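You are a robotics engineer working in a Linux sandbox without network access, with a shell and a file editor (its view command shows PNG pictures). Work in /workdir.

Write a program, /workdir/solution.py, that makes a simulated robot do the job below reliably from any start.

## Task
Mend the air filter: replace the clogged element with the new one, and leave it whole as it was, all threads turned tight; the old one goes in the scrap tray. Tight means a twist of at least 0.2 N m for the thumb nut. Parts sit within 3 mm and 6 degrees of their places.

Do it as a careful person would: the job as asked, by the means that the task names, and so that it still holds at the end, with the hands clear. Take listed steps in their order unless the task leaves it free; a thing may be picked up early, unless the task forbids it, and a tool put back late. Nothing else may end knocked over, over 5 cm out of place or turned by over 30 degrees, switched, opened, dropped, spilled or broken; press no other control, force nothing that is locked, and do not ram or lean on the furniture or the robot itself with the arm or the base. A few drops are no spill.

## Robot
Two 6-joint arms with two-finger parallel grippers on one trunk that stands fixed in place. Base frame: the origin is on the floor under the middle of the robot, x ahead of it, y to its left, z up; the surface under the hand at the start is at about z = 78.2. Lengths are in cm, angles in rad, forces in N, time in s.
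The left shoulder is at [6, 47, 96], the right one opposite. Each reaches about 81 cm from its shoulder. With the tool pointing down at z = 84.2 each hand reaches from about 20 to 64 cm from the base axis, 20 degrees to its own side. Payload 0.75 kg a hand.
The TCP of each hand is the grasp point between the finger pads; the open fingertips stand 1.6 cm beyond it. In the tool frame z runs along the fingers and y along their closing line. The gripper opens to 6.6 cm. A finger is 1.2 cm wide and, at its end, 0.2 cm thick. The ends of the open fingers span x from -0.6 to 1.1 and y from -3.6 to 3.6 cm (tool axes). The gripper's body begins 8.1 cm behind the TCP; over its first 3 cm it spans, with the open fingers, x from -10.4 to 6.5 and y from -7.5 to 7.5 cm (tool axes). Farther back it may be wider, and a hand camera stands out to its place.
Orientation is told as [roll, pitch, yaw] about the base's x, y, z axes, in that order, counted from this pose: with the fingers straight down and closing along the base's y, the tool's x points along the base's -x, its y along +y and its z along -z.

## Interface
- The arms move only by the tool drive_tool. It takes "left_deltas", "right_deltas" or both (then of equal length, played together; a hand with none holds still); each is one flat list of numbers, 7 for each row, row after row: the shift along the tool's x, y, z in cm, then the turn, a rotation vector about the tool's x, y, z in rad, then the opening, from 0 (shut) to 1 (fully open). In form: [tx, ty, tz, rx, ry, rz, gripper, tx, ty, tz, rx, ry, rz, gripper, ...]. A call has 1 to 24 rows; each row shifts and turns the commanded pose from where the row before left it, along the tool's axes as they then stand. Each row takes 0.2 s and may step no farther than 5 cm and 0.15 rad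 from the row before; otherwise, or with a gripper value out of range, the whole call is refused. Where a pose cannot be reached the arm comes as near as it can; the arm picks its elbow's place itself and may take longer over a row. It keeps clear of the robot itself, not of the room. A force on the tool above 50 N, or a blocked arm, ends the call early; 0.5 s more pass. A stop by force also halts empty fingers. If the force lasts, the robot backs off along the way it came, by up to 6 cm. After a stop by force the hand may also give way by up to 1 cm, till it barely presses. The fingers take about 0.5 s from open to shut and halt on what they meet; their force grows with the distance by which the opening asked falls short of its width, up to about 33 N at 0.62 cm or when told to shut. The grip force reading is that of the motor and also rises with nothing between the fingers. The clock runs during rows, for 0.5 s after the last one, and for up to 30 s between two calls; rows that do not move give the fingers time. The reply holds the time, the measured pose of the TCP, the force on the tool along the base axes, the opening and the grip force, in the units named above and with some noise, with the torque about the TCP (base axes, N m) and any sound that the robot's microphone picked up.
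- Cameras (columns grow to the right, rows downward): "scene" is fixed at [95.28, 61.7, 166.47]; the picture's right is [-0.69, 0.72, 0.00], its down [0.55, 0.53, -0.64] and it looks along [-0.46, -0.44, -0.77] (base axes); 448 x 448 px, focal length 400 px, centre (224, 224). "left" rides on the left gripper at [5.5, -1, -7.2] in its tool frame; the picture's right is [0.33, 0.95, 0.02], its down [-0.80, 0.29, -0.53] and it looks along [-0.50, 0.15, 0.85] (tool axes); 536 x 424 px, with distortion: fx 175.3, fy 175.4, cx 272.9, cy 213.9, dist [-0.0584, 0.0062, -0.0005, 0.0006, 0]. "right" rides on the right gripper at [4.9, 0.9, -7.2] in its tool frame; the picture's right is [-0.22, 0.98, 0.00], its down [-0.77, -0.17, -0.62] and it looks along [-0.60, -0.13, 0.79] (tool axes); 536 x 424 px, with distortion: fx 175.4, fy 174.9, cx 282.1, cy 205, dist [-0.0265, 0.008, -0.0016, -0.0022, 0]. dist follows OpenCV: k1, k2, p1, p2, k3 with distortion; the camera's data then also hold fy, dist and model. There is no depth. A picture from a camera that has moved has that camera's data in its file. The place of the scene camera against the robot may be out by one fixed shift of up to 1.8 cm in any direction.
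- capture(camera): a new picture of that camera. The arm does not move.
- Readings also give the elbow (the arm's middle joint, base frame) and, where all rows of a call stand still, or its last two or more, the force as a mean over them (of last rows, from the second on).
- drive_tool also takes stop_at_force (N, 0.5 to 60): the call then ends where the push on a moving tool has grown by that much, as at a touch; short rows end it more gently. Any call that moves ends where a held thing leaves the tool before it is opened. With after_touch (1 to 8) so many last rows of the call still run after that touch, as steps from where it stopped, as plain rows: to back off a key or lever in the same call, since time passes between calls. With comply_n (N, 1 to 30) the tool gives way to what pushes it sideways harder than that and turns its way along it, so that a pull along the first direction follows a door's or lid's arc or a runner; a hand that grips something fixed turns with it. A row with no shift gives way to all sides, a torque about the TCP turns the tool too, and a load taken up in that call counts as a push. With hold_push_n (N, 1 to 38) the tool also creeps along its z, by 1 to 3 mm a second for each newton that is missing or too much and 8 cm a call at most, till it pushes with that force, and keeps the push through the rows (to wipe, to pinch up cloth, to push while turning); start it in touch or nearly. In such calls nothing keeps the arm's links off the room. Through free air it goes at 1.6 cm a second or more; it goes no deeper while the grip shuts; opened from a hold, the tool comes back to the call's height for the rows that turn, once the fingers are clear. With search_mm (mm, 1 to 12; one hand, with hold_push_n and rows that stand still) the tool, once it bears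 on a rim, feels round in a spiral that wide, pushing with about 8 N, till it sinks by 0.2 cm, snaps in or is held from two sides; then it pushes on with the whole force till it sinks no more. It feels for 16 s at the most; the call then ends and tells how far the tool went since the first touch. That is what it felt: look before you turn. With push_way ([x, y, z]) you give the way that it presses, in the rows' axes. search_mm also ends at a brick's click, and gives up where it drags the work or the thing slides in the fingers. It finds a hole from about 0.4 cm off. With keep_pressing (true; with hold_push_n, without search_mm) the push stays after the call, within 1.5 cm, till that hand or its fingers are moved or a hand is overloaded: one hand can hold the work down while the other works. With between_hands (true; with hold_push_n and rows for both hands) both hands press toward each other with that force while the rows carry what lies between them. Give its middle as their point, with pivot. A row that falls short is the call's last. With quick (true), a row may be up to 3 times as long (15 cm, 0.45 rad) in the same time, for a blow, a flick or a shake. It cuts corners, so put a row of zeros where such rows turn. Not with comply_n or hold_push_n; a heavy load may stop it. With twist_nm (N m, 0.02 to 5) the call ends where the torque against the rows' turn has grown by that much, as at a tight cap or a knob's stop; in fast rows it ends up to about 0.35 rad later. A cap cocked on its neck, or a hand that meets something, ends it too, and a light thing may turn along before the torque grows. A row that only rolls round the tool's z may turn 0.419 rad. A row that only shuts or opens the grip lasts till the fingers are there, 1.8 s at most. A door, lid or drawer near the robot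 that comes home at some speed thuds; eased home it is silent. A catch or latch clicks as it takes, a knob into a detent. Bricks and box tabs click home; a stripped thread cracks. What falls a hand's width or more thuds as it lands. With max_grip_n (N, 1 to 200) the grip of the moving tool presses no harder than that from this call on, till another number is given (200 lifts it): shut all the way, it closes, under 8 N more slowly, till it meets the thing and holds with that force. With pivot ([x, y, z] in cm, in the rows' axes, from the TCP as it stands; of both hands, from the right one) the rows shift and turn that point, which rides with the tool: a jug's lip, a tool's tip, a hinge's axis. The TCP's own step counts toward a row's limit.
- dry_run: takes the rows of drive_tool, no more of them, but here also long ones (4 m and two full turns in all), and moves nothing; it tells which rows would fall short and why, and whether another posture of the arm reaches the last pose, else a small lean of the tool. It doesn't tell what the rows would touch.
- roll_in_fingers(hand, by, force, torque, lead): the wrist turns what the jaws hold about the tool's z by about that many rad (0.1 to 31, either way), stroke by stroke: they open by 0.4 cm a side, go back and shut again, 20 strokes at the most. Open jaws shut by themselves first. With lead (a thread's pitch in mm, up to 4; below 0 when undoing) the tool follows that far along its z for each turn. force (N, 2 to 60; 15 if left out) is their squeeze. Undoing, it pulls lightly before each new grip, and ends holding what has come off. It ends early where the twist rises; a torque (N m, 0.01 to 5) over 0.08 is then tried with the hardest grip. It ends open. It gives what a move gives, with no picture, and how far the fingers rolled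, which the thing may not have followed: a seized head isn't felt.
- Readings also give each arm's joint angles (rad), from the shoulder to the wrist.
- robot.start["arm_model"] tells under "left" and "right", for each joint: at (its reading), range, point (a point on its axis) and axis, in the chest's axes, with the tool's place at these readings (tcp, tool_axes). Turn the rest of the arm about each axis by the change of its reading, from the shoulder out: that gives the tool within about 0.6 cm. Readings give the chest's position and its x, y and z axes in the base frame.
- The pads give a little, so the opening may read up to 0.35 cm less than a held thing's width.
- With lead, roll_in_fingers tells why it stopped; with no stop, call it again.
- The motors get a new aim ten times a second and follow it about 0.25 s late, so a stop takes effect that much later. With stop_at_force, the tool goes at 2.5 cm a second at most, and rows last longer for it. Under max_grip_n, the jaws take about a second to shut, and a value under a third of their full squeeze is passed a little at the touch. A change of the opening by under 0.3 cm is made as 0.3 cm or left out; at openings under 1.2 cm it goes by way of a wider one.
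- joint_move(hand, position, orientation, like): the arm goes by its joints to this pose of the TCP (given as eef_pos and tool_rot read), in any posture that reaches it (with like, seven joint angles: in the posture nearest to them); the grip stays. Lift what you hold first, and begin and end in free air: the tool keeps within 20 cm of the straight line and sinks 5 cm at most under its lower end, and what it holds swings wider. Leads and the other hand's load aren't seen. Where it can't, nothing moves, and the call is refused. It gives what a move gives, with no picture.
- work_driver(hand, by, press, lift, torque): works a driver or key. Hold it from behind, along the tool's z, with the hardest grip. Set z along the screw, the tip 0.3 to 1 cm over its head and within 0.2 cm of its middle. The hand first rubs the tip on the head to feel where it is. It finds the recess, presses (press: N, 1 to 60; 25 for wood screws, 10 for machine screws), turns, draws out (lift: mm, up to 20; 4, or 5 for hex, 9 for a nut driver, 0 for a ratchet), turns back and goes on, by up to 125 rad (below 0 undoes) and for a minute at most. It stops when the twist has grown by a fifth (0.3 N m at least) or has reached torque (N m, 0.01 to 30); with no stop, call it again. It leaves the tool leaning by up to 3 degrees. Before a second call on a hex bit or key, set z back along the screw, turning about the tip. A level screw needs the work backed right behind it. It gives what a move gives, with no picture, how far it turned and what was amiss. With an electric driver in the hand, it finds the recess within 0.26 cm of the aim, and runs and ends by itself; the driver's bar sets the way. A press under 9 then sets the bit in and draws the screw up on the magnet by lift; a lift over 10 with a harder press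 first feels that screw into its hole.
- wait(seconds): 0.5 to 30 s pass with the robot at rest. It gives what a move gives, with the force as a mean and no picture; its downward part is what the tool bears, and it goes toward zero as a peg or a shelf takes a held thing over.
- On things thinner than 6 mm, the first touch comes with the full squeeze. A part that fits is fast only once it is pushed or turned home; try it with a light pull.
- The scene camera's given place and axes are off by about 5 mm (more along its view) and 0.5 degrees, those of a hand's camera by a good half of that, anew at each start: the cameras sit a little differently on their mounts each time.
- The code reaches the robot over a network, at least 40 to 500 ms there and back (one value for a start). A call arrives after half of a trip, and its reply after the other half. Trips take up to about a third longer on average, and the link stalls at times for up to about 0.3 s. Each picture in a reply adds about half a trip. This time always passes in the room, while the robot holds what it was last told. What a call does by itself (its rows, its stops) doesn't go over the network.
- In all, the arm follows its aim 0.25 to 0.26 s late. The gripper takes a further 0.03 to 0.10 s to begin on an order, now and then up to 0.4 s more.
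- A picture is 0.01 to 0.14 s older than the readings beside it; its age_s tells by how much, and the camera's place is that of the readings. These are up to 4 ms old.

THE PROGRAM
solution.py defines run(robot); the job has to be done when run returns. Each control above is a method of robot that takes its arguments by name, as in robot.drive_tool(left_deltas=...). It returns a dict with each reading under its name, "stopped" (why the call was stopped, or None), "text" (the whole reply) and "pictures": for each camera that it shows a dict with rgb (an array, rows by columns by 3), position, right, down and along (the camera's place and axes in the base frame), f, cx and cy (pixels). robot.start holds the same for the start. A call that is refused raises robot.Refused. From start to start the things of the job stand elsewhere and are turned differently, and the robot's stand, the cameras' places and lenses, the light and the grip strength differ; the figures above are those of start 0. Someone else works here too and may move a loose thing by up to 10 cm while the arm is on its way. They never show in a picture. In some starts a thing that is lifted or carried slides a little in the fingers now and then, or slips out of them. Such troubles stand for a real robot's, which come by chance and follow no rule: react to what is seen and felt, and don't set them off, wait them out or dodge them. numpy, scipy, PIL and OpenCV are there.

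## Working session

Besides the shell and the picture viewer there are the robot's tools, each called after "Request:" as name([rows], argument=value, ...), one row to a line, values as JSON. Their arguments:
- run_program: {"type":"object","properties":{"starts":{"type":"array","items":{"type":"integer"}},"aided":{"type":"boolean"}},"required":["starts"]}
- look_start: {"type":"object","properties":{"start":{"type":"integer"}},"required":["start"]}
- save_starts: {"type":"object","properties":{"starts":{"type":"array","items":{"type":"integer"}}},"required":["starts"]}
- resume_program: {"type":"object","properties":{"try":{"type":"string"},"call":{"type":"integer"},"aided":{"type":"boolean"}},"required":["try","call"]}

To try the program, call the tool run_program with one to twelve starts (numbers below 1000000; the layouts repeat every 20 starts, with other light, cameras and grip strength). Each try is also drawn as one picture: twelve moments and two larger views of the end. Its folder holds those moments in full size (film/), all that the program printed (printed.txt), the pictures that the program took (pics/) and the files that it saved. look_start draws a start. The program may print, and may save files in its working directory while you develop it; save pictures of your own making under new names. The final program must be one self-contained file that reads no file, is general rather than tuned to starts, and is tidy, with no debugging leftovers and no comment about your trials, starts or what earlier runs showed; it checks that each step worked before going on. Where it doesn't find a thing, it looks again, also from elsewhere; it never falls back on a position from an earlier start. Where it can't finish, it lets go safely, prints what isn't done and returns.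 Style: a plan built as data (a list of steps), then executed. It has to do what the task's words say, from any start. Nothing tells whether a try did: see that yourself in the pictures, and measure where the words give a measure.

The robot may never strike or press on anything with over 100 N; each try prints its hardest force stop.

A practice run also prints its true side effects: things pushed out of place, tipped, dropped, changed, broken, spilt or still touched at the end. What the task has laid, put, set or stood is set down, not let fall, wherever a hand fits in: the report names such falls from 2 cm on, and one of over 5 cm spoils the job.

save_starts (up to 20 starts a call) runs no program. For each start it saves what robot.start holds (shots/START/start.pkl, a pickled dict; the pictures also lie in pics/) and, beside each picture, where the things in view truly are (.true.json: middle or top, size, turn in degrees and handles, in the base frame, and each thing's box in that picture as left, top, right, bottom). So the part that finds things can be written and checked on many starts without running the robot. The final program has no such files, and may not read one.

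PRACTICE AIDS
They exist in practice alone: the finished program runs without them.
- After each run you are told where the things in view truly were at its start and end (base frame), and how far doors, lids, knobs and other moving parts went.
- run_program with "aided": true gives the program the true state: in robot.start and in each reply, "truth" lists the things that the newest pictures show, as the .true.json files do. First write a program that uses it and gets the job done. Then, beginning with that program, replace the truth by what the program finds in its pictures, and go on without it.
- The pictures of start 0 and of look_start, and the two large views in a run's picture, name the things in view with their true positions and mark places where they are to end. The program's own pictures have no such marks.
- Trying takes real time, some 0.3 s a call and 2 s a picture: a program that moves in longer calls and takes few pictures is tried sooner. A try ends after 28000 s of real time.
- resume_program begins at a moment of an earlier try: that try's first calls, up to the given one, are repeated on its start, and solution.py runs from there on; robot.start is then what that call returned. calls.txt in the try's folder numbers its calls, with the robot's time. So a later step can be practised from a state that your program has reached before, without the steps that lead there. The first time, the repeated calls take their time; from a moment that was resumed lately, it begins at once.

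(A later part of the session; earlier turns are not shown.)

Request:
run_program(starts=[225,227,228,229,230,231,234,243])

```text
start 225: the program ran to its end; ended at 998 s after 666 calls; force stops 0; side effects: none; picture: runs/050_start225/film.png
truly, at the start (base frame, cm): air filter base middle [34.3, 11.6, 84.6], turned -112.0 degrees; new element middle [42.0, 24.1, 81.9], turned 45.0 degrees; element retainer middle [34.3, 11.6, 88.1], turned -112.0 degrees; filter bowl middle [34.3, 11.6, 85.9], turned -112.0 degrees; thumb nut middle [34.3, 11.6, 90.2], turned -86.0 degrees; clogged element middle [34.3, 11.6, 84.8], turned -112.0 degrees; scrap top [41.4, -13.0, 79.0], turned -83.0 degrees; spares board middle [39.6, 26.9, 79.1], turned -98.0 degrees; scrap tray middle [41.4, -13.0, 80.2], turned -83.0 degrees; air filter leaflet middle [42.5, 57.6, 92.2], turned -102.0 degrees; used cotton swab middle [62.2, 21.5, 78.8], turned -89.0 degrees; mixing cup middle [62.0, 44.0, 80.6], turned -70.0 degrees; air hose middle [65.5, 12.0, 79.5]; airbrush needle stop middle [56.0, -27.4, 79.2], turned to 0.0 degrees (shut 0.0, open 360.0)
truly, at the end (base frame, cm): air filter base middle [34.2, 11.8, 84.6], turned -114.0 degrees; new element middle [34.3, 11.8, 84.8], turned -1.0 degrees; element retainer middle [34.3, 11.9, 88.1], turned 9.0 degrees; filter bowl middle [34.3, 11.8, 85.9], turned 40.0 degrees; thumb nut middle [34.2, 11.8, 90.1], turned 145.0 degrees; clogged element middle [41.6, -12.2, 81.5], turned -164.0 degrees; scrap top [41.5, -13.0, 79.0], turned -83.0 degrees; air filter leaflet middle [42.5, 57.6, 92.2], turned -102.0 degrees; spares board middle [39.6, 26.9, 79.1], turned -98.0 degrees; scrap tray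 middle [41.5, -13.0, 80.2], turned -83.0 degrees; airbrush middle [55.0, -33.8, 79.5], turned -87.0 degrees; airbrush needle stop middle [56.0, -27.4, 79.2], turned to 0.0 degrees (shut 0.0, open 360.0)
truly, parts that move: airbrush needle stop turns from 0 (shut) to 360 (open) degrees: 0 at the start, 0 to 0 on the way, 0 at the end; airbrush air button slides from 0 (shut) to 2 (open) mm: -0 at the start, -0 to -0 on the way, -0 at the end
find the filter, the new element and the tray
unscrew the thumb nut
lay the thumb nut aside
lay the bowl aside
lay the retainer aside
put the clogged element in the scrap tray
fit the new element
fit the retainer
fit the bowl
put the thumb nut on
tighten the thumb nut
  twisted with 0.39 N m
leave the filter in its place
take the hands clear
The filter is mended.

start 227: the program ran to its end; ended at 945 s after 753 calls; force stops 0; side effects: none; picture: runs/050_start227/film.png
truly, at the start (base frame, cm): air filter base middle [47.9, 5.2, 83.4], turned -78.0 degrees; new element middle [58.1, 25.4, 80.6], turned -155.0 degrees; element retainer middle [47.9, 5.2, 87.1], turned -78.0 degrees; filter bowl middle [47.9, 5.2, 84.8], turned -78.0 degrees; thumb nut middle [47.9, 5.2, 89.4], turned 27.0 degrees; clogged element middle [47.9, 5.2, 83.7], turned -78.0 degrees; scrap top [48.3, -22.5, 77.5], turned -100.0 degrees; scrap tray middle [48.3, -22.5, 78.6], turned -100.0 degrees; spares board middle [59.9, 27.2, 77.6], turned -103.0 degrees
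truly, at the end (base frame, cm): air filter base middle [45.8, 6.6, 83.4], turned -85.0 degrees; new element middle [45.9, 6.5, 83.7], turned 63.0 degrees; element retainer middle [45.9, 6.6, 87.1], turned -45.0 degrees; filter bowl middle [45.9, 6.6, 84.8], turned -102.0 degrees; thumb nut middle [45.8, 6.6, 89.2], turned 112.0 degrees; clogged element middle [48.5, -22.7, 80.1], turned 21.0 degrees; scrap top [48.3, -22.5, 77.5], turned -100.0 degrees; scrap tray middle [48.3, -22.5, 78.6], turned -100.0 degrees
truly, parts that move: airbrush needle stop turns from 0 (shut) to 360 (open) degrees: 0 at the start, 0 to 0 on the way, 0 at the end; airbrush paint lever turns from 0 (shut) to 22 (open) degrees: -0 at the start, -0 to -0 on the way, -0 at the end; airbrush air button slides from 0 (shut) to 2 (open) mm: -0 at the start, -0 to -0 on the way, -0 at the end
find the filter, the new element and the tray
unscrew the thumb nut
lay the thumb nut aside
lay the bowl aside
lay the retainer aside
  the left arm stopped: stopped (left hand): the held thing left the tool; the commanded pose is now the measured one
  the retainer slipped out of the fingers
put the clogged element in the scrap tray
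fit the new element
fit the retainer
fit the bowl
put the thumb nut on
tighten the thumb nut
  twisted with 0.41 N m
leave the filter in its place
take the hands clear
The filter is mended.

start 228: the program ran to its end; ended at 867 s after 671 calls; force stops 0; side effects: none; picture: runs/050_start228/film.png
truly, at the start (base frame, cm): air filter base middle [47.1, 6.1, 84.1], turned -116.0 degrees; new element middle [45.5, 25.2, 81.4], turned -108.0 degrees; element retainer middle [47.1, 6.1, 87.7], turned -116.0 degrees; filter bowl middle [47.1, 6.1, 85.5], turned -116.0 degrees; thumb nut middle [47.1, 6.1, 90.0], turned 160.0 degrees; clogged element middle [47.1, 6.1, 84.4], turned -116.0 degrees; scrap top [40.0, -15.1, 78.3], turned -65.0 degrees; scrap tray middle [40.0, -15.1, 79.4], turned -65.0 degrees; spares board middle [45.9, 24.6, 78.4], turned -96.0 degrees
truly, at the end (base frame, cm): air filter base middle [44.9, 8.2, 84.1], turned -113.0 degrees; new element middle [44.9, 8.2, 84.4], turned 46.0 degrees; element retainer middle [45.0, 8.2, 87.7], turned -107.0 degrees; filter bowl middle [45.0, 8.1, 85.4], turned -71.0 degrees; thumb nut middle [44.9, 8.2, 89.8], turned 28.0 degrees; clogged element middle [39.7, -15.2, 80.9], turned -80.0 degrees; scrap top [40.1, -15.0, 78.3], turned -65.0 degrees; air filter leaflet middle [40.9, 56.3, 92.2], turned -92.0 degrees; spares board middle [45.9, 24.6, 78.4], turned -96.0 degrees; scrap tray middle [40.1, -15.0, 79.4], turned -65.0 degrees; cleaning pot lid middle [59.1, -50.8, 83.6], turned -87.0 degrees; airbrush middle [56.1, -38.2, 78.8], turned -86.0 degrees
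truly, parts that move: airbrush needle stop turns from 0 (shut) to 360 (open) degrees: 0 at the start, 0 to 0 on the way, 0 at the end; paint mixer shaft turns from 0 (shut) to 360 (open) degrees: 0 at the start, 0 to 0 on the way, 0 at the end; airbrush air button slides from 0 (shut) to 2 (open) mm: -0 at the start, -0 to -0 on the way, -0 at the end
find the filter, the new element and the tray
unscrew the thumb nut
lay the thumb nut aside
lay the bowl aside
lay the retainer aside
put the clogged element in the scrap tray
fit the new element
fit the retainer
fit the bowl
put the thumb nut on
tighten the thumb nut
  twisted with 0.44 N m
leave the filter in its place
take the hands clear
The filter is mended.

start 229: the program ran to its end; ended at 941 s after 753 calls; force stops 0; side effects: none; picture: runs/050_start229/film.png
truly, at the start (base frame, cm): air filter base middle [49.6, -11.7, 84.9], turned -116.0 degrees; new element middle [43.9, 13.2, 82.1], turned -108.0 degrees; element retainer middle [49.6, -11.7, 88.4], turned -117.0 degrees; filter bowl middle [49.6, -11.7, 86.2], turned -117.0 degrees; thumb nut middle [49.6, -11.7, 90.6], turned -176.0 degrees; clogged element middle [49.6, -11.7, 85.1], turned -117.0 degrees; scrap top [46.0, -32.7, 79.1], turned -89.0 degrees; spares board middle [43.3, 15.3, 79.2], turned -114.0 degrees; scrap tray middle [46.0, -32.7, 80.2], turned -89.0 degrees
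truly, at the end (base frame, cm): air filter base middle [48.8, -12.1, 84.9], turned -120.0 degrees; new element middle [48.8, -12.0, 85.1], turned -82.0 degrees; element retainer middle [48.7, -12.1, 88.4], turned -28.0 degrees; filter bowl middle [48.8, -12.0, 86.2], turned -71.0 degrees; thumb nut middle [48.8, -12.1, 90.5], turned -65.0 degrees; clogged element middle [46.3, -32.6, 81.7], turned 69.0 degrees; scrap top [46.0, -32.7, 79.1], turned -89.0 degrees; air filter leaflet middle [44.0, 46.8, 92.7], turned -85.0 degrees; scrap tray middle [46.0, -32.7, 80.2], turned -89.0 degrees; spares board middle [43.3, 15.3, 79.2], turned -114.0 degrees
truly, parts that move: airbrush needle stop turns from 0 (shut) to 360 (open) degrees: 0 at the start, 0 to 0 on the way, 0 at the end; airbrush air button slides from 0 (shut) to 2 (open) mm: -0 at the start, -0 to -0 on the way, -0 at the end; airbrush paint lever turns from 0 (shut) to 22 (open) degrees: -0 at the start, -0 to -0 on the way, -0 at the end
find the filter, the new element and the tray
unscrew the thumb nut
lay the thumb nut aside
lay the bowl aside
lay the retainer aside
put the clogged element in the scrap tray
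fit the new element
fit the retainer
fit the bowl
put the thumb nut on
tighten the thumb nut
  twisted with 0.46 N m
leave the filter in its place
take the hands clear
The filter is mended.

start 230: the program ran to its end; ended at 950 s after 712 calls; force stops 0; side effects: none; picture: runs/050_start230/film.png
truly, at the start (base frame, cm): air filter base middle [36.5, 8.1, 83.7], turned -148.0 degrees; new element middle [39.7, 28.5, 81.1], turned -100.0 degrees; element retainer middle [36.5, 8.1, 87.2], turned -148.0 degrees; filter bowl middle [36.5, 8.1, 85.0], turned -148.0 degrees; thumb nut middle [36.5, 8.1, 89.3], turned 56.0 degrees; clogged element middle [36.5, 8.1, 83.9], turned -148.0 degrees; scrap top [42.6, -16.0, 78.1], turned -54.0 degrees; scrap tray middle [42.6, -16.0, 79.2], turned -54.0 degrees; spares board middle [38.1, 27.8, 78.2], turned -58.0 degrees; airbrush needle stop middle [60.5, -26.3, 78.3], turned to 0.0 degrees (shut 0.0, open 360.0); air hose middle [64.4, 13.2, 78.6]; airbrush middle [60.3, -32.9, 78.6], turned -80.0 degrees
truly, at the end (base frame, cm): air filter base middle [36.5, 8.1, 83.7], turned -148.0 degrees; new element middle [36.4, 8.0, 83.9], turned -92.0 degrees; element retainer middle [36.4, 8.1, 87.2], turned -154.0 degrees; filter bowl middle [36.4, 8.0, 85.0], turned -13.0 degrees; thumb nut middle [36.5, 8.1, 89.1], turned -132.0 degrees; clogged element middle [42.8, -16.3, 80.6], turned 21.0 degrees; scrap top [42.6, -16.0, 78.1], turned -54.0 degrees; air filter leaflet middle [36.9, 59.5, 90.1], turned -82.0 degrees; spares board middle [38.1, 27.8, 78.2], turned -58.0 degrees; scrap tray middle [42.6, -16.0, 79.2], turned -54.0 degrees
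truly, parts that move: airbrush needle stop turns from 0 (shut) to 360 (open) degrees: 0 at the start, 0 to 0 on the way, 0 at the end; airbrush paint lever turns from 0 (shut) to 22 (open) degrees: -0 at the start, -0 to -0 on the way, -0 at the end; airbrush air button slides from 0 (shut) to 2 (open) mm: -0 at the start, -0 to -0 on the way, -0 at the end
find the filter, the new element and the tray
unscrew the thumb nut
lay the thumb nut aside
lay the bowl aside
lay the retainer aside
put the clogged element in the scrap tray
fit the new element
fit the retainer
fit the bowl
put the thumb nut on
tighten the thumb nut
  twisted with 0.43 N m
leave the filter in its place
take the hands clear
The filter is mended.

start 231: the program ran to its end; ended at 1061 s after 693 calls; force stops 0; side effects: none; picture: runs/050_start231/film.png
truly, at the start (base frame, cm): air filter base middle [42.1, -6.1, 83.3], turned -72.0 degrees; new element middle [42.0, 16.0, 80.7], turned -139.0 degrees; element retainer middle [42.1, -6.1, 86.9], turned -72.0 degrees; filter bowl middle [42.1, -6.1, 84.6], turned -72.0 degrees; thumb nut middle [42.1, -6.1, 88.8], turned -72.0 degrees; clogged element middle [42.1, -6.1, 83.6], turned -72.0 degrees; scrap top [39.9, -26.3, 77.7], turned -80.0 degrees; scrap tray middle [39.9, -26.3, 78.7], turned -80.0 degrees; spares board middle [39.6, 11.6, 77.7], turned -104.0 degrees; airbrush needle stop middle [64.5, -35.3, 77.8], turned to 0.0 degrees (shut 0.0, open 360.0)
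truly, at the end (base frame, cm): air filter base middle [42.0, -6.1, 83.3], turned -72.0 degrees; new element middle [42.1, -6.0, 83.6], turned 79.0 degrees; element retainer middle [42.1, -6.1, 86.9], turned -168.0 degrees; filter bowl middle [42.1, -6.1, 84.6], turned -118.0 degrees; thumb nut middle [42.0, -6.1, 88.8], turned -78.0 degrees; clogged element middle [39.8, -26.2, 80.1], turned 15.0 degrees; scrap top [39.9, -26.3, 77.7], turned -80.0 degrees; air filter leaflet middle [38.9, 48.6, 91.0], turned -89.0 degrees; scrap tray middle [39.9, -26.3, 78.7], turned -80.0 degrees; spares board middle [39.6, 11.6, 77.7], turned -104.0 degrees
truly, parts that move: airbrush needle stop turns from 0 (shut) to 360 (open) degrees: 0 at the start, 0 to 0 on the way, 0 at the end; airbrush air button slides from 0 (shut) to 2 (open) mm: -0 at the start, -0 to -0 on the way, -0 at the end; airbrush paint lever turns from 0 (shut) to 22 (open) degrees: -0 at the start, -0 to -0 on the way, -0 at the end
find the filter, the new element and the tray
unscrew the thumb nut
lay the thumb nut aside
lay the bowl aside
lay the retainer aside
put the clogged element in the scrap tray
fit the new element
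fit the retainer
fit the bowl
put the thumb nut on
tighten the thumb nut
  twisted with 0.46 N m
leave the filter in its place
take the hands clear
The filter is mended.

start 234: the program ran to its end; ended at 1033 s after 698 calls; force stops 0; side effects: none; picture: runs/050_start234/film.png
truly, at the start (base frame, cm): air filter base middle [37.3, 7.9, 83.8], turned -67.0 degrees; new element middle [39.6, 28.9, 81.3], turned 161.0 degrees; element retainer middle [37.3, 7.9, 87.3], turned -67.0 degrees; filter bowl middle [37.3, 7.9, 85.1], turned -67.0 degrees; thumb nut middle [37.3, 7.9, 89.5], turned -73.0 degrees; clogged element middle [37.3, 7.9, 84.1], turned -67.0 degrees; scrap top [46.0, -18.6, 78.3], turned -71.0 degrees; scrap tray middle [46.0, -18.6, 79.4], turned -71.0 degrees; airbrush needle stop middle [62.2, -23.3, 78.4], turned to 0.0 degrees (shut 0.0, open 360.0); spares board middle [39.3, 32.0, 78.3], turned -89.0 degrees; airbrush middle [61.8, -29.9, 78.7], turned -81.0 degrees
truly, at the end (base frame, cm): air filter base middle [37.2, 8.0, 83.8], turned -67.0 degrees; new element middle [37.2, 8.0, 84.1], turned -106.0 degrees; element retainer middle [37.3, 8.0, 87.3], turned -161.0 degrees; filter bowl middle [37.3, 8.1, 85.1], turned -92.0 degrees; thumb nut middle [37.2, 8.0, 89.3], turned -153.0 degrees; clogged element middle [45.9, -18.5, 80.7], turned 125.0 degrees; scrap top [46.0, -18.6, 78.3], turned -71.0 degrees; spares board middle [39.3, 32.0, 78.3], turned -89.0 degrees; air filter leaflet middle [45.5, 61.9, 90.2], turned -92.0 degrees; scrap tray middle [46.0, -18.6, 79.4], turned -71.0 degrees
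truly, parts that move: airbrush needle stop turns from 0 (shut) to 360 (open) degrees: 0 at the start, 0 to 0 on the way, 0 at the end; airbrush paint lever turns from 0 (shut) to 22 (open) degrees: -0 at the start, -0 to -0 on the way, -0 at the end; airbrush air button slides from 0 (shut) to 2 (open) mm: -0 at the start, -0 to -0 on the way, -0 at the end
find the filter, the new element and the tray
unscrew the thumb nut
lay the thumb nut aside
lay the bowl aside
lay the retainer aside
put the clogged element in the scrap tray
fit the new element
fit the retainer
fit the bowl
put the thumb nut on
tighten the thumb nut
  twisted with 0.37 N m
leave the filter in its place
take the hands clear
The filter is mended.

start 243: the program ran to its end; ended at 977 s after 682 calls; force stops 0; side effects: none; picture: runs/050_start243/film.png
truly, at the start (base frame, cm): air filter base middle [37.9, 10.4, 84.7], turned -27.0 degrees; new element middle [39.0, 32.8, 82.0], turned 95.0 degrees; element retainer middle [37.9, 10.4, 88.2], turned -27.0 degrees; filter bowl middle [37.9, 10.4, 86.0], turned -27.0 degrees; thumb nut middle [37.9, 10.4, 90.2], turned -27.0 degrees; clogged element middle [37.9, 10.4, 84.9], turned -27.0 degrees; scrap top [41.9, -10.1, 79.1], turned -99.0 degrees; spares board middle [35.5, 31.7, 79.1], turned -75.0 degrees; scrap tray middle [41.9, -10.1, 80.2], turned -99.0 degrees; used cotton swab middle [64.4, 31.2, 78.8], turned -81.0 degrees; air hose middle [68.5, 22.1, 79.5]; air filter leaflet middle [42.1, 65.3, 91.8], turned -78.0 degrees
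truly, at the end (base frame, cm): air filter base middle [37.8, 10.5, 84.7], turned -27.0 degrees; new element middle [37.9, 10.5, 84.9], turned 46.0 degrees; element retainer middle [37.8, 10.6, 88.2], turned -158.0 degrees; filter bowl middle [37.9, 10.6, 86.0], turned 4.0 degrees; thumb nut middle [37.8, 10.5, 90.2], turned -12.0 degrees; clogged element middle [42.2, -9.6, 81.5], turned -159.0 degrees; scrap top [41.9, -10.1, 79.1], turned -99.0 degrees; spares board middle [35.5, 31.7, 79.1], turned -75.0 degrees; air filter leaflet middle [42.1, 65.3, 91.8], turned -78.0 degrees; scrap tray middle [41.9, -10.1, 80.2], turned -99.0 degrees
truly, parts that move: airbrush needle stop turns from 0 (shut) to 360 (open) degrees: 0 at the start, 0 to 0 on the way, 0 at the end; airbrush air button slides from 0 (shut) to 2 (open) mm: -0 at the start, -0 to -0 on the way, -0 at the end
find the filter, the new element and the tray
unscrew the thumb nut
lay the thumb nut aside
lay the bowl aside
lay the retainer aside
put the clogged element in the scrap tray
fit the new element
fit the retainer
fit the bowl
put the thumb nut on
tighten the thumb nut
  twisted with 0.43 N m
leave the filter in its place
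take the hands clear
The filter is mended.
```

Request:
run_program(starts=[235,236,237,238,239,240,246,253])

```text
start 235: the program ran to its end; ended at 915 s after 702 calls; force stops 0; side effects: none; picture: runs/051_start235/film.png
truly, at the start (base frame, cm): air filter base middle [40.7, 8.1, 83.5], turned -113.0 degrees; new element middle [52.8, 21.3, 80.8], turned -116.0 degrees; element retainer middle [40.7, 8.1, 87.1], turned -113.0 degrees; filter bowl middle [40.7, 8.1, 84.8], turned -113.0 degrees; thumb nut middle [40.7, 8.1, 89.1], turned -113.0 degrees; clogged element middle [40.7, 8.1, 83.8], turned -113.0 degrees; scrap top [41.0, -15.6, 77.9], turned -114.0 degrees; scrap tray middle [41.0, -15.6, 78.9], turned -114.0 degrees; spares board middle [49.9, 23.3, 77.9], turned -125.0 degrees; air hose middle [68.6, 7.4, 78.3]
truly, at the end (base frame, cm): air filter base middle [40.7, 8.1, 83.5], turned -113.0 degrees; new element middle [40.6, 8.1, 83.8], turned -78.0 degrees; element retainer middle [40.7, 8.1, 87.1], turned 31.0 degrees; filter bowl middle [40.7, 8.1, 84.8], turned -80.0 degrees; thumb nut middle [40.7, 8.1, 89.1], turned -88.0 degrees; clogged element middle [40.9, -15.5, 80.3], turned -168.0 degrees; scrap top [41.0, -15.6, 77.9], turned -114.0 degrees; air filter leaflet middle [54.3, 53.8, 90.7], turned -90.0 degrees; scrap tray middle [41.0, -15.6, 78.9], turned -114.0 degrees; spares board middle [49.9, 23.3, 77.9], turned -125.0 degrees
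truly, parts that move: airbrush needle stop turns from 0 (shut) to 360 (open) degrees: 0 at the start, 0 to 0 on the way, 0 at the end
find the filter, the new element and the tray
unscrew the thumb nut
lay the thumb nut aside
lay the bowl aside
lay the retainer aside
put the clogged element in the scrap tray
fit the new element
fit the retainer
fit the bowl
put the thumb nut on
tighten the thumb nut
  twisted with 0.41 N m
leave the filter in its place
take the hands clear
The filter is mended.

start 236: the program ran to its end; ended at 1011 s after 667 calls; force stops 0; side effects: none; picture: runs/051_start236/film.png
truly, at the start (base frame, cm): air filter base middle [40.5, 8.6, 85.1], turned -120.0 degrees; new element middle [41.3, 25.9, 82.4], turned -136.0 degrees; element retainer middle [40.5, 8.6, 88.8], turned -120.0 degrees; filter bowl middle [40.5, 8.6, 86.5], turned -120.0 degrees; thumb nut middle [40.5, 8.6, 91.0], turned 53.0 degrees; clogged element middle [40.5, 8.6, 85.4], turned -120.0 degrees; scrap top [30.6, -12.0, 79.2], turned -90.0 degrees; spares board middle [36.8, 24.7, 79.3], turned -122.0 degrees; scrap tray middle [30.6, -12.0, 80.2], turned -90.0 degrees; used cotton swab middle [58.8, 25.8, 79.0], turned -86.0 degrees; mixing cup middle [55.8, 46.5, 80.9], turned -49.0 degrees; air filter leaflet middle [37.6, 60.5, 92.5], turned -92.0 degrees; air hose middle [63.4, 16.2, 79.7]; airbrush needle stop middle [54.9, -23.3, 79.4], turned to 0.0 degrees (shut 0.0, open 360.0)
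truly, at the end (base frame, cm): air filter base middle [40.5, 8.7, 85.1], turned -120.0 degrees; new element middle [40.4, 8.6, 85.4], turned -60.0 degrees; element retainer middle [40.4, 8.7, 88.8], turned 137.0 degrees; filter bowl middle [40.5, 8.6, 86.5], turned 59.0 degrees; thumb nut middle [40.5, 8.7, 90.9], turned -81.0 degrees; clogged element middle [30.5, -12.0, 81.8], turned -89.0 degrees; scrap top [30.6, -12.0, 79.2], turned -90.0 degrees; air filter leaflet middle [37.6, 60.5, 92.5], turned -92.0 degrees; spares board middle [36.8, 24.7, 79.3], turned -122.0 degrees; scrap tray middle [30.6, -12.0, 80.2], turned -90.0 degrees; mixing cup middle [55.8, 46.5, 80.9], turned -49.0 degrees; airbrush middle [54.3, -29.8, 79.7], turned -84.0 degrees; airbrush needle stop middle [54.9, -23.3, 79.4], turned to 0.0 degrees (shut 0.0, open 360.0)
truly, parts that move: airbrush needle stop turns from 0 (shut) to 360 (open) degrees: 0 at the start, 0 to 0 on the way, 0 at the end; airbrush air button slides from 0 (shut) to 2 (open) mm: -0 at the start, -0 to -0 on the way, -0 at the end; airbrush paint lever turns from 0 (shut) to 22 (open) degrees: -0 at the start, -0 to -0 on the way, -0 at the end
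find the filter, the new element and the tray
unscrew the thumb nut
lay the thumb nut aside
lay the bowl aside
lay the retainer aside
put the clogged element in the scrap tray
fit the new element
fit the retainer
fit the bowl
put the thumb nut on
tighten the thumb nut
  twisted with 0.36 N m
leave the filter in its place
take the hands clear
The filter is mended.

start 237: the program ran to its end; ended at 1164 s after 674 calls; force stops 0; side effects: none; picture: runs/051_start237/film.png
truly, at the start (base frame, cm): air filter base middle [44.6, -3.4, 84.8], turned -48.0 degrees; new element middle [42.2, 20.3, 81.5], turned -14.0 degrees; element retainer middle [44.6, -3.4, 88.5], turned -48.0 degrees; filter bowl middle [44.6, -3.4, 86.2], turned -48.0 degrees; thumb nut middle [44.6, -3.4, 90.7], turned -68.0 degrees; clogged element middle [44.6, -3.4, 85.1], turned -48.0 degrees; scrap top [35.5, -28.3, 78.9], turned -93.0 degrees; scrap tray middle [35.5, -28.3, 80.0], turned -93.0 degrees; spares board middle [47.7, 13.4, 79.0], turned -101.0 degrees; airbrush needle stop middle [60.7, -38.5, 79.1], turned to 0.0 degrees (shut 0.0, open 360.0); airbrush middle [59.9, -45.0, 79.4], turned -86.0 degrees
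truly, at the end (base frame, cm): air filter base middle [42.6, -5.6, 84.8], turned -111.0 degrees; new element middle [42.6, -5.7, 85.1], turned 148.0 degrees; element retainer middle [42.6, -5.6, 88.5], turned 131.0 degrees; filter bowl middle [42.7, -5.7, 86.2], turned -77.0 degrees; thumb nut middle [42.6, -5.6, 90.6], turned -92.0 degrees; clogged element middle [35.5, -28.4, 81.5], turned 72.0 degrees; scrap top [35.5, -28.3, 78.9], turned -93.0 degrees; air filter leaflet middle [42.9, 46.7, 91.1], turned -91.0 degrees; scrap tray middle [35.5, -28.3, 80.0], turned -93.0 degrees; spares board middle [47.7, 13.4, 79.0], turned -101.0 degrees
truly, parts that move: airbrush needle stop turns from 0 (shut) to 360 (open) degrees: 0 at the start, 0 to 0 on the way, 0 at the end; airbrush air button slides from 0 (shut) to 2 (open) mm: -0 at the start, -0 to -0 on the way, -0 at the end; airbrush paint lever turns from 0 (shut) to 22 (open) degrees: -0 at the start, -0 to -0 on the way, -0 at the end
find the filter, the new element and the tray
unscrew the thumb nut
lay the thumb nut aside
lay the bowl aside
lay the retainer aside
put the clogged element in the scrap tray
fit the new element
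fit the retainer
fit the bowl
put the thumb nut on
tighten the thumb nut
  twisted with 0.49 N m
leave the filter in its place
take the hands clear
The filter is mended.

start 238: the program ran to its end; ended at 1254 s after 795 calls; force stops 0; side effects: none; picture: runs/051_start238/film.png
truly, at the start (base frame, cm): air filter base middle [42.1, 4.2, 84.7], turned -53.0 degrees; new element middle [45.7, 17.9, 82.1], turned -149.0 degrees; element retainer middle [42.1, 4.2, 88.2], turned -53.0 degrees; filter bowl middle [42.1, 4.2, 86.0], turned -53.0 degrees; thumb nut middle [42.1, 4.2, 90.1], turned -53.0 degrees; clogged element middle [42.1, 4.2, 84.9], turned -53.0 degrees; scrap top [37.5, -25.2, 79.2], turned -116.0 degrees; spares board middle [45.5, 19.8, 79.2], turned -89.0 degrees; scrap tray middle [37.5, -25.2, 80.3], turned -116.0 degrees; used cotton swab middle [62.3, 16.6, 78.9], turned -85.0 degrees; air hose middle [64.6, 6.9, 79.6]; air filter leaflet middle [39.3, 52.4, 92.9], turned -83.0 degrees
truly, at the end (base frame, cm): air filter base middle [42.1, 4.3, 84.7], turned -53.0 degrees; new element middle [42.1, 4.3, 84.9], turned 71.0 degrees; element retainer middle [42.1, 4.3, 88.2], turned -139.0 degrees; filter bowl middle [42.1, 4.4, 86.0], turned -54.0 degrees; thumb nut middle [42.1, 4.3, 90.1], turned 147.0 degrees; clogged element middle [37.3, -25.1, 81.6], turned 79.0 degrees; scrap top [37.5, -25.2, 79.2], turned -116.0 degrees; air filter leaflet middle [39.3, 52.4, 92.9], turned -83.0 degrees; scrap tray middle [37.5, -25.2, 80.3], turned -116.0 degrees; spares board middle [45.5, 19.8, 79.2], turned -89.0 degrees
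truly, parts that move: airbrush needle stop turns from 0 (shut) to 360 (open) degrees: 0 at the start, 0 to 0 on the way, 0 at the end; airbrush air button slides from 0 (shut) to 2 (open) mm: -0 at the start, -0 to -0 on the way, -0 at the end
find the filter, the new element and the tray
unscrew the thumb nut
lay the thumb nut aside
lay the bowl aside
lay the retainer aside
put the clogged element in the scrap tray
fit the new element
fit the retainer
fit the bowl
put the thumb nut on
tighten the thumb nut
  twisted with 0.41 N m
leave the filter in its place
take the hands clear
The filter is mended.

start 239: the program ran to its end; ended at 980 s after 695 calls; force stops 0; side effects: none; picture: runs/051_start239/film.png
truly, at the start (base frame, cm): air filter base middle [37.9, -3.3, 85.0], turned -73.0 degrees; new element middle [41.8, 22.0, 82.3], turned -162.0 degrees; element retainer middle [37.9, -3.3, 88.5], turned -73.0 degrees; filter bowl middle [37.9, -3.3, 86.3], turned -73.0 degrees; thumb nut middle [37.9, -3.3, 90.6], turned -70.0 degrees; clogged element middle [37.9, -3.3, 85.2], turned -73.0 degrees; scrap top [38.8, -19.0, 79.3], turned -83.0 degrees; spares board middle [37.6, 25.6, 79.4], turned -67.0 degrees; scrap tray middle [38.8, -19.0, 80.5], turned -83.0 degrees; used cotton swab middle [64.1, 19.2, 79.1], turned -92.0 degrees; air hose middle [66.5, 8.4, 79.8]; airbrush needle stop middle [57.0, -29.6, 79.5], turned to 0.0 degrees (shut 0.0, open 360.0)
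truly, at the end (base frame, cm): air filter base middle [37.9, -3.4, 85.0], turned -71.0 degrees; new element middle [37.9, -3.4, 85.2], turned 132.0 degrees; element retainer middle [37.8, -3.4, 88.5], turned 27.0 degrees; filter bowl middle [37.9, -3.4, 86.3], turned -77.0 degrees; thumb nut middle [37.9, -3.4, 90.5], turned -128.0 degrees; clogged element middle [38.8, -19.1, 81.8], turned 65.0 degrees; scrap top [38.8, -18.9, 79.3], turned -83.0 degrees; air filter leaflet middle [43.5, 57.7, 92.7], turned -85.0 degrees; spares board middle [37.5, 25.6, 79.4], turned -67.0 degrees; scrap tray middle [38.8, -18.9, 80.5], turned -83.0 degrees; airbrush middle [56.0, -36.1, 79.8], turned -87.0 degrees; airbrush needle stop middle [57.0, -29.6, 79.5], turned to 0.0 degrees (shut 0.0, open 360.0)
truly, parts that move: airbrush needle stop turns from 0 (shut) to 360 (open) degrees: 0 at the start, 0 to 0 on the way, 0 at the end; airbrush air button slides from 0 (shut) to 2 (open) mm: -0 at the start, -0 to -0 on the way, -0 at the end; paint mixer shaft turns from 0 (shut) to 360 (open) degrees: 0 at the start, 0 to 0 on the way, 0 at the end; airbrush paint lever turns from 0 (shut) to 22 (open) degrees: -0 at the start, -0 to -0 on the way, -0 at the end
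find the filter, the new element and the tray
unscrew the thumb nut
lay the thumb nut aside
lay the bowl aside
lay the retainer aside
put the clogged element in the scrap tray
fit the new element
fit the retainer
fit the bowl
put the thumb nut on
tighten the thumb nut
  twisted with 0.45 N m
leave the filter in its place
take the hands clear
The filter is mended.

start 240: the program ran to its end; ended at 1030 s after 834 calls; force stops 0; side effects: none; picture: runs/051_start240/film.png
truly, at the start (base frame, cm): air filter base middle [46.9, -10.9, 84.3], turned -80.0 degrees; new element middle [37.7, 13.9, 81.6], turned -164.0 degrees; element retainer middle [46.9, -10.9, 87.9], turned -80.0 degrees; filter bowl middle [46.9, -10.9, 85.6], turned -80.0 degrees; thumb nut middle [46.9, -10.9, 89.9], turned -80.0 degrees; clogged element middle [46.9, -10.9, 84.6], turned -80.0 degrees; scrap top [41.7, -28.2, 78.6], turned -126.0 degrees; scrap tray middle [41.7, -28.2, 79.6], turned -126.0 degrees; spares board middle [35.7, 16.1, 78.7], turned -92.0 degrees; airbrush needle stop middle [63.4, -36.7, 78.8], turned to 0.0 degrees (shut 0.0, open 360.0); used cotton swab middle [65.0, 12.5, 78.4], turned -84.0 degrees; airbrush middle [63.1, -43.2, 79.1], turned -81.0 degrees; air hose middle [68.2, 2.2, 79.1]; nozzle cap middle [76.9, -40.5, 92.2], turned -87.0 degrees; detail brush middle [70.9, -44.1, 78.5], turned 172.0 degrees
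truly, at the end (base frame, cm): air filter base middle [46.9, -11.0, 84.3], turned -81.0 degrees; new element middle [46.9, -11.0, 84.6], turned -157.0 degrees; element retainer middle [46.8, -11.0, 87.9], turned -68.0 degrees; filter bowl middle [46.8, -11.0, 85.6], turned -64.0 degrees; thumb nut middle [46.9, -11.0, 89.9], turned 33.0 degrees; clogged element middle [41.7, -27.9, 81.1], turned 15.0 degrees; scrap top [41.7, -28.2, 78.6], turned -126.0 degrees; air filter leaflet middle [38.8, 49.0, 91.4], turned -94.0 degrees; scrap tray middle [41.7, -28.2, 79.6], turned -126.0 degrees; spares board middle [35.7, 16.1, 78.7], turned -92.0 degrees
truly, parts that move: airbrush needle stop turns from 0 (shut) to 360 (open) degrees: 0 at the start, 0 to 0 on the way, 0 at the end; airbrush air button slides from 0 (shut) to 2 (open) mm: -0 at the start, -0 to -0 on the way, -0 at the end; airbrush paint lever turns from 0 (shut) to 22 (open) degrees: -0 at the start, -0 to -0 on the way, -0 at the end
find the filter, the new element and the tray
unscrew the thumb nut
lay the thumb nut aside
lay the bowl aside
lay the retainer aside
put the clogged element in the scrap tray
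fit the new element
fit the retainer
fit the bowl
put the thumb nut on
  the thumb nut is not where it was
tighten the thumb nut
  twisted with 0.47 N m
leave the filter in its place
take the hands clear
The filter is mended.

start 246: the program ran to its end; ended at 889 s after 736 calls; force stops 0; side effects: none; picture: runs/051_start246/film.png
truly, at the start (base frame, cm): air filter base middle [46.4, 6.6, 84.5], turned -63.0 degrees; new element middle [48.4, 24.0, 81.8], turned -82.0 degrees; element retainer middle [46.4, 6.6, 88.1], turned -63.0 degrees; filter bowl middle [46.4, 6.6, 85.8], turned -63.0 degrees; thumb nut middle [46.4, 6.6, 90.2], turned -63.0 degrees; clogged element middle [46.4, 6.6, 84.8], turned -63.0 degrees; scrap top [49.2, -16.4, 78.7], turned -77.0 degrees; scrap tray middle [49.2, -16.4, 79.7], turned -77.0 degrees; spares board middle [48.4, 22.9, 78.8], turned -86.0 degrees
truly, at the end (base frame, cm): air filter base middle [46.4, 6.6, 84.5], turned -63.0 degrees; new element middle [46.5, 6.7, 84.8], turned -101.0 degrees; element retainer middle [46.4, 6.6, 88.1], turned -8.0 degrees; filter bowl middle [46.5, 6.6, 85.8], turned -49.0 degrees; thumb nut middle [46.4, 6.6, 90.2], turned 4.0 degrees; clogged element middle [49.9, -18.9, 81.2], turned -35.0 degrees; scrap top [49.3, -16.4, 78.7], turned -77.0 degrees; air filter leaflet middle [41.3, 58.1, 92.4], turned -79.0 degrees; spares board middle [48.4, 22.9, 78.8], turned -86.0 degrees; scrap tray middle [49.3, -16.4, 79.7], turned -77.0 degrees
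truly, parts that move: airbrush needle stop turns from 0 (shut) to 360 (open) degrees: 0 at the start, 0 to 0 on the way, 0 at the end; airbrush air button slides from 0 (shut) to 2 (open) mm: -0 at the start, -0 to -0 on the way, -0 at the end
find the filter, the new element and the tray
unscrew the thumb nut
lay the thumb nut aside
lay the bowl aside
lay the retainer aside
put the clogged element in the scrap tray
fit the new element
fit the retainer
fit the bowl
put the thumb nut on
tighten the thumb nut
  twisted with 0.38 N m
leave the filter in its place
take the hands clear
The filter is mended.

start 253: the program ran to its end; ended at 1228 s after 788 calls; force stops 0; side effects: none; picture: runs/051_start253/film.png
truly, at the start (base frame, cm): air filter base middle [44.3, 3.3, 84.7], turned -112.0 degrees; new element middle [47.6, 24.3, 82.1], turned -74.0 degrees; element retainer middle [44.3, 3.3, 88.2], turned -112.0 degrees; filter bowl middle [44.3, 3.3, 86.0], turned -112.0 degrees; thumb nut middle [44.3, 3.3, 90.5], turned -56.0 degrees; clogged element middle [44.3, 3.3, 85.0], turned -112.0 degrees; scrap top [40.6, -27.2, 79.1], turned -94.0 degrees; spares board middle [47.4, 22.1, 79.2], turned -79.0 degrees; scrap tray middle [40.6, -27.2, 80.2], turned -94.0 degrees; air filter leaflet middle [49.9, 53.2, 92.2], turned -93.0 degrees
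truly, at the end (base frame, cm): air filter base middle [42.9, 5.6, 84.7], turned -113.0 degrees; new element middle [42.9, 5.6, 85.0], turned -153.0 degrees; element retainer middle [42.9, 5.6, 88.2], turned -107.0 degrees; filter bowl middle [42.9, 5.6, 86.0], turned -114.0 degrees; thumb nut middle [42.9, 5.6, 90.2], turned 20.0 degrees; clogged element middle [40.2, -26.1, 81.6], turned -177.0 degrees; scrap top [40.8, -27.2, 79.1], turned -94.0 degrees; scrap tray middle [40.8, -27.2, 80.2], turned -94.0 degrees; air filter leaflet middle [49.9, 53.2, 92.2], turned -93.0 degrees; spares board middle [47.4, 22.1, 79.2], turned -79.0 degrees
truly, parts that move: airbrush needle stop turns from 0 (shut) to 360 (open) degrees: 0 at the start, 0 to 0 on the way, 0 at the end; airbrush air button slides from 0 (shut) to 2 (open) mm: -0 at the start, -0 to -0 on the way, -0 at the end
find the filter, the new element and the tray
unscrew the thumb nut
lay the thumb nut aside
lay the bowl aside
lay the retainer aside
put the clogged element in the scrap tray
fit the new element
fit the retainer
fit the bowl
put the thumb nut on
tighten the thumb nut
  twisted with 0.42 N m
leave the filter in its place
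take the hands clear
The filter is mended.
```

```bash
cd /workdir && cmp solution.py dev/final_v5.py && wc solution.py && ls runs | tail -20 && ls src dev && ls runs/051_start237 && cat runs/051_start237/printed.txt | head -80
```

```text
  2086  11694 101102 solution.py
049_start220
049_start223
049_start226
049_start232
050_start225
050_start227
050_start228
050_start229
050_start230
050_start231
050_start234
050_start243
051_start235
051_start236
051_start237
051_start238
051_start239
051_start240
051_start246
051_start253
dev:
an0.py
an1.py
an2.py
an3.py
an4.py
an5.py
an6.py
an7.py
an8.py
an9.py
ba0.py
bs.py
col.py
e1.py
e2.py
e3.py
e4.py
e5.py
e6.py
e_next.py
ed.py
exp0.py
final.py
final_v1.py
final_v2.py
final_v3.py
final_v4.py
final_v5.py
fm.pkl
fp.py
fp2.py
fp3.py
gs.py
gs2.py
hb.py
hc.py
hd.py
he.py
hf.py
j206.pkl
j223.pkl
jd.py
kb.py
kin0.py
ld.py
logger.py
mk.sh
mont.py
nn.py
off.py
pc.py
pp.py
r206.py
r206b.py
r206c.py
r206d.py
r206e.py
r213.py
r223.py
rd.py
rp.py
rs.py
sl.py
sm.py
src_v2
src_v3
src_v4
src_v5
sv.py
t1.py
t2.py
t3.py
t4.py
t5.py
t58.py
t58b.py
t6.py
t6.sh
t7.py
t71.py
t8.py
t9.py
tail.py
tw.py
tx.py
tyaw.py
u1.py
u2.py
u3.py
u4.py
u5.py
u6.py
u7.py
u8.py
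u9.py
v1.py
v2.py
v3.py
x1.py
x10.py
x11.py
x12.py
x2.py
x3.py
x4.py
x5.py
x6.py
x7.py
x8.py
x9.py
zz.py

src:
a_geom.py
b_view.py
c_arm.py
d_bench.py
e_parts.py
f_things.py
g_scene.py
h_plan.py
i_hand.py
j_job.py
calls.txt
film
film.png
pics
printed.txt
solution.py
find the filter, the new element and the tray
unscrew the thumb nut
lay the thumb nut aside
lay the bowl aside
lay the retainer aside
put the clogged element in the scrap tray
fit the new element
fit the retainer
fit the bowl
put the thumb nut on
tighten the thumb nut
  twisted with 0.49 N m
leave the filter in its place
take the hands clear
The filter is mended.
```

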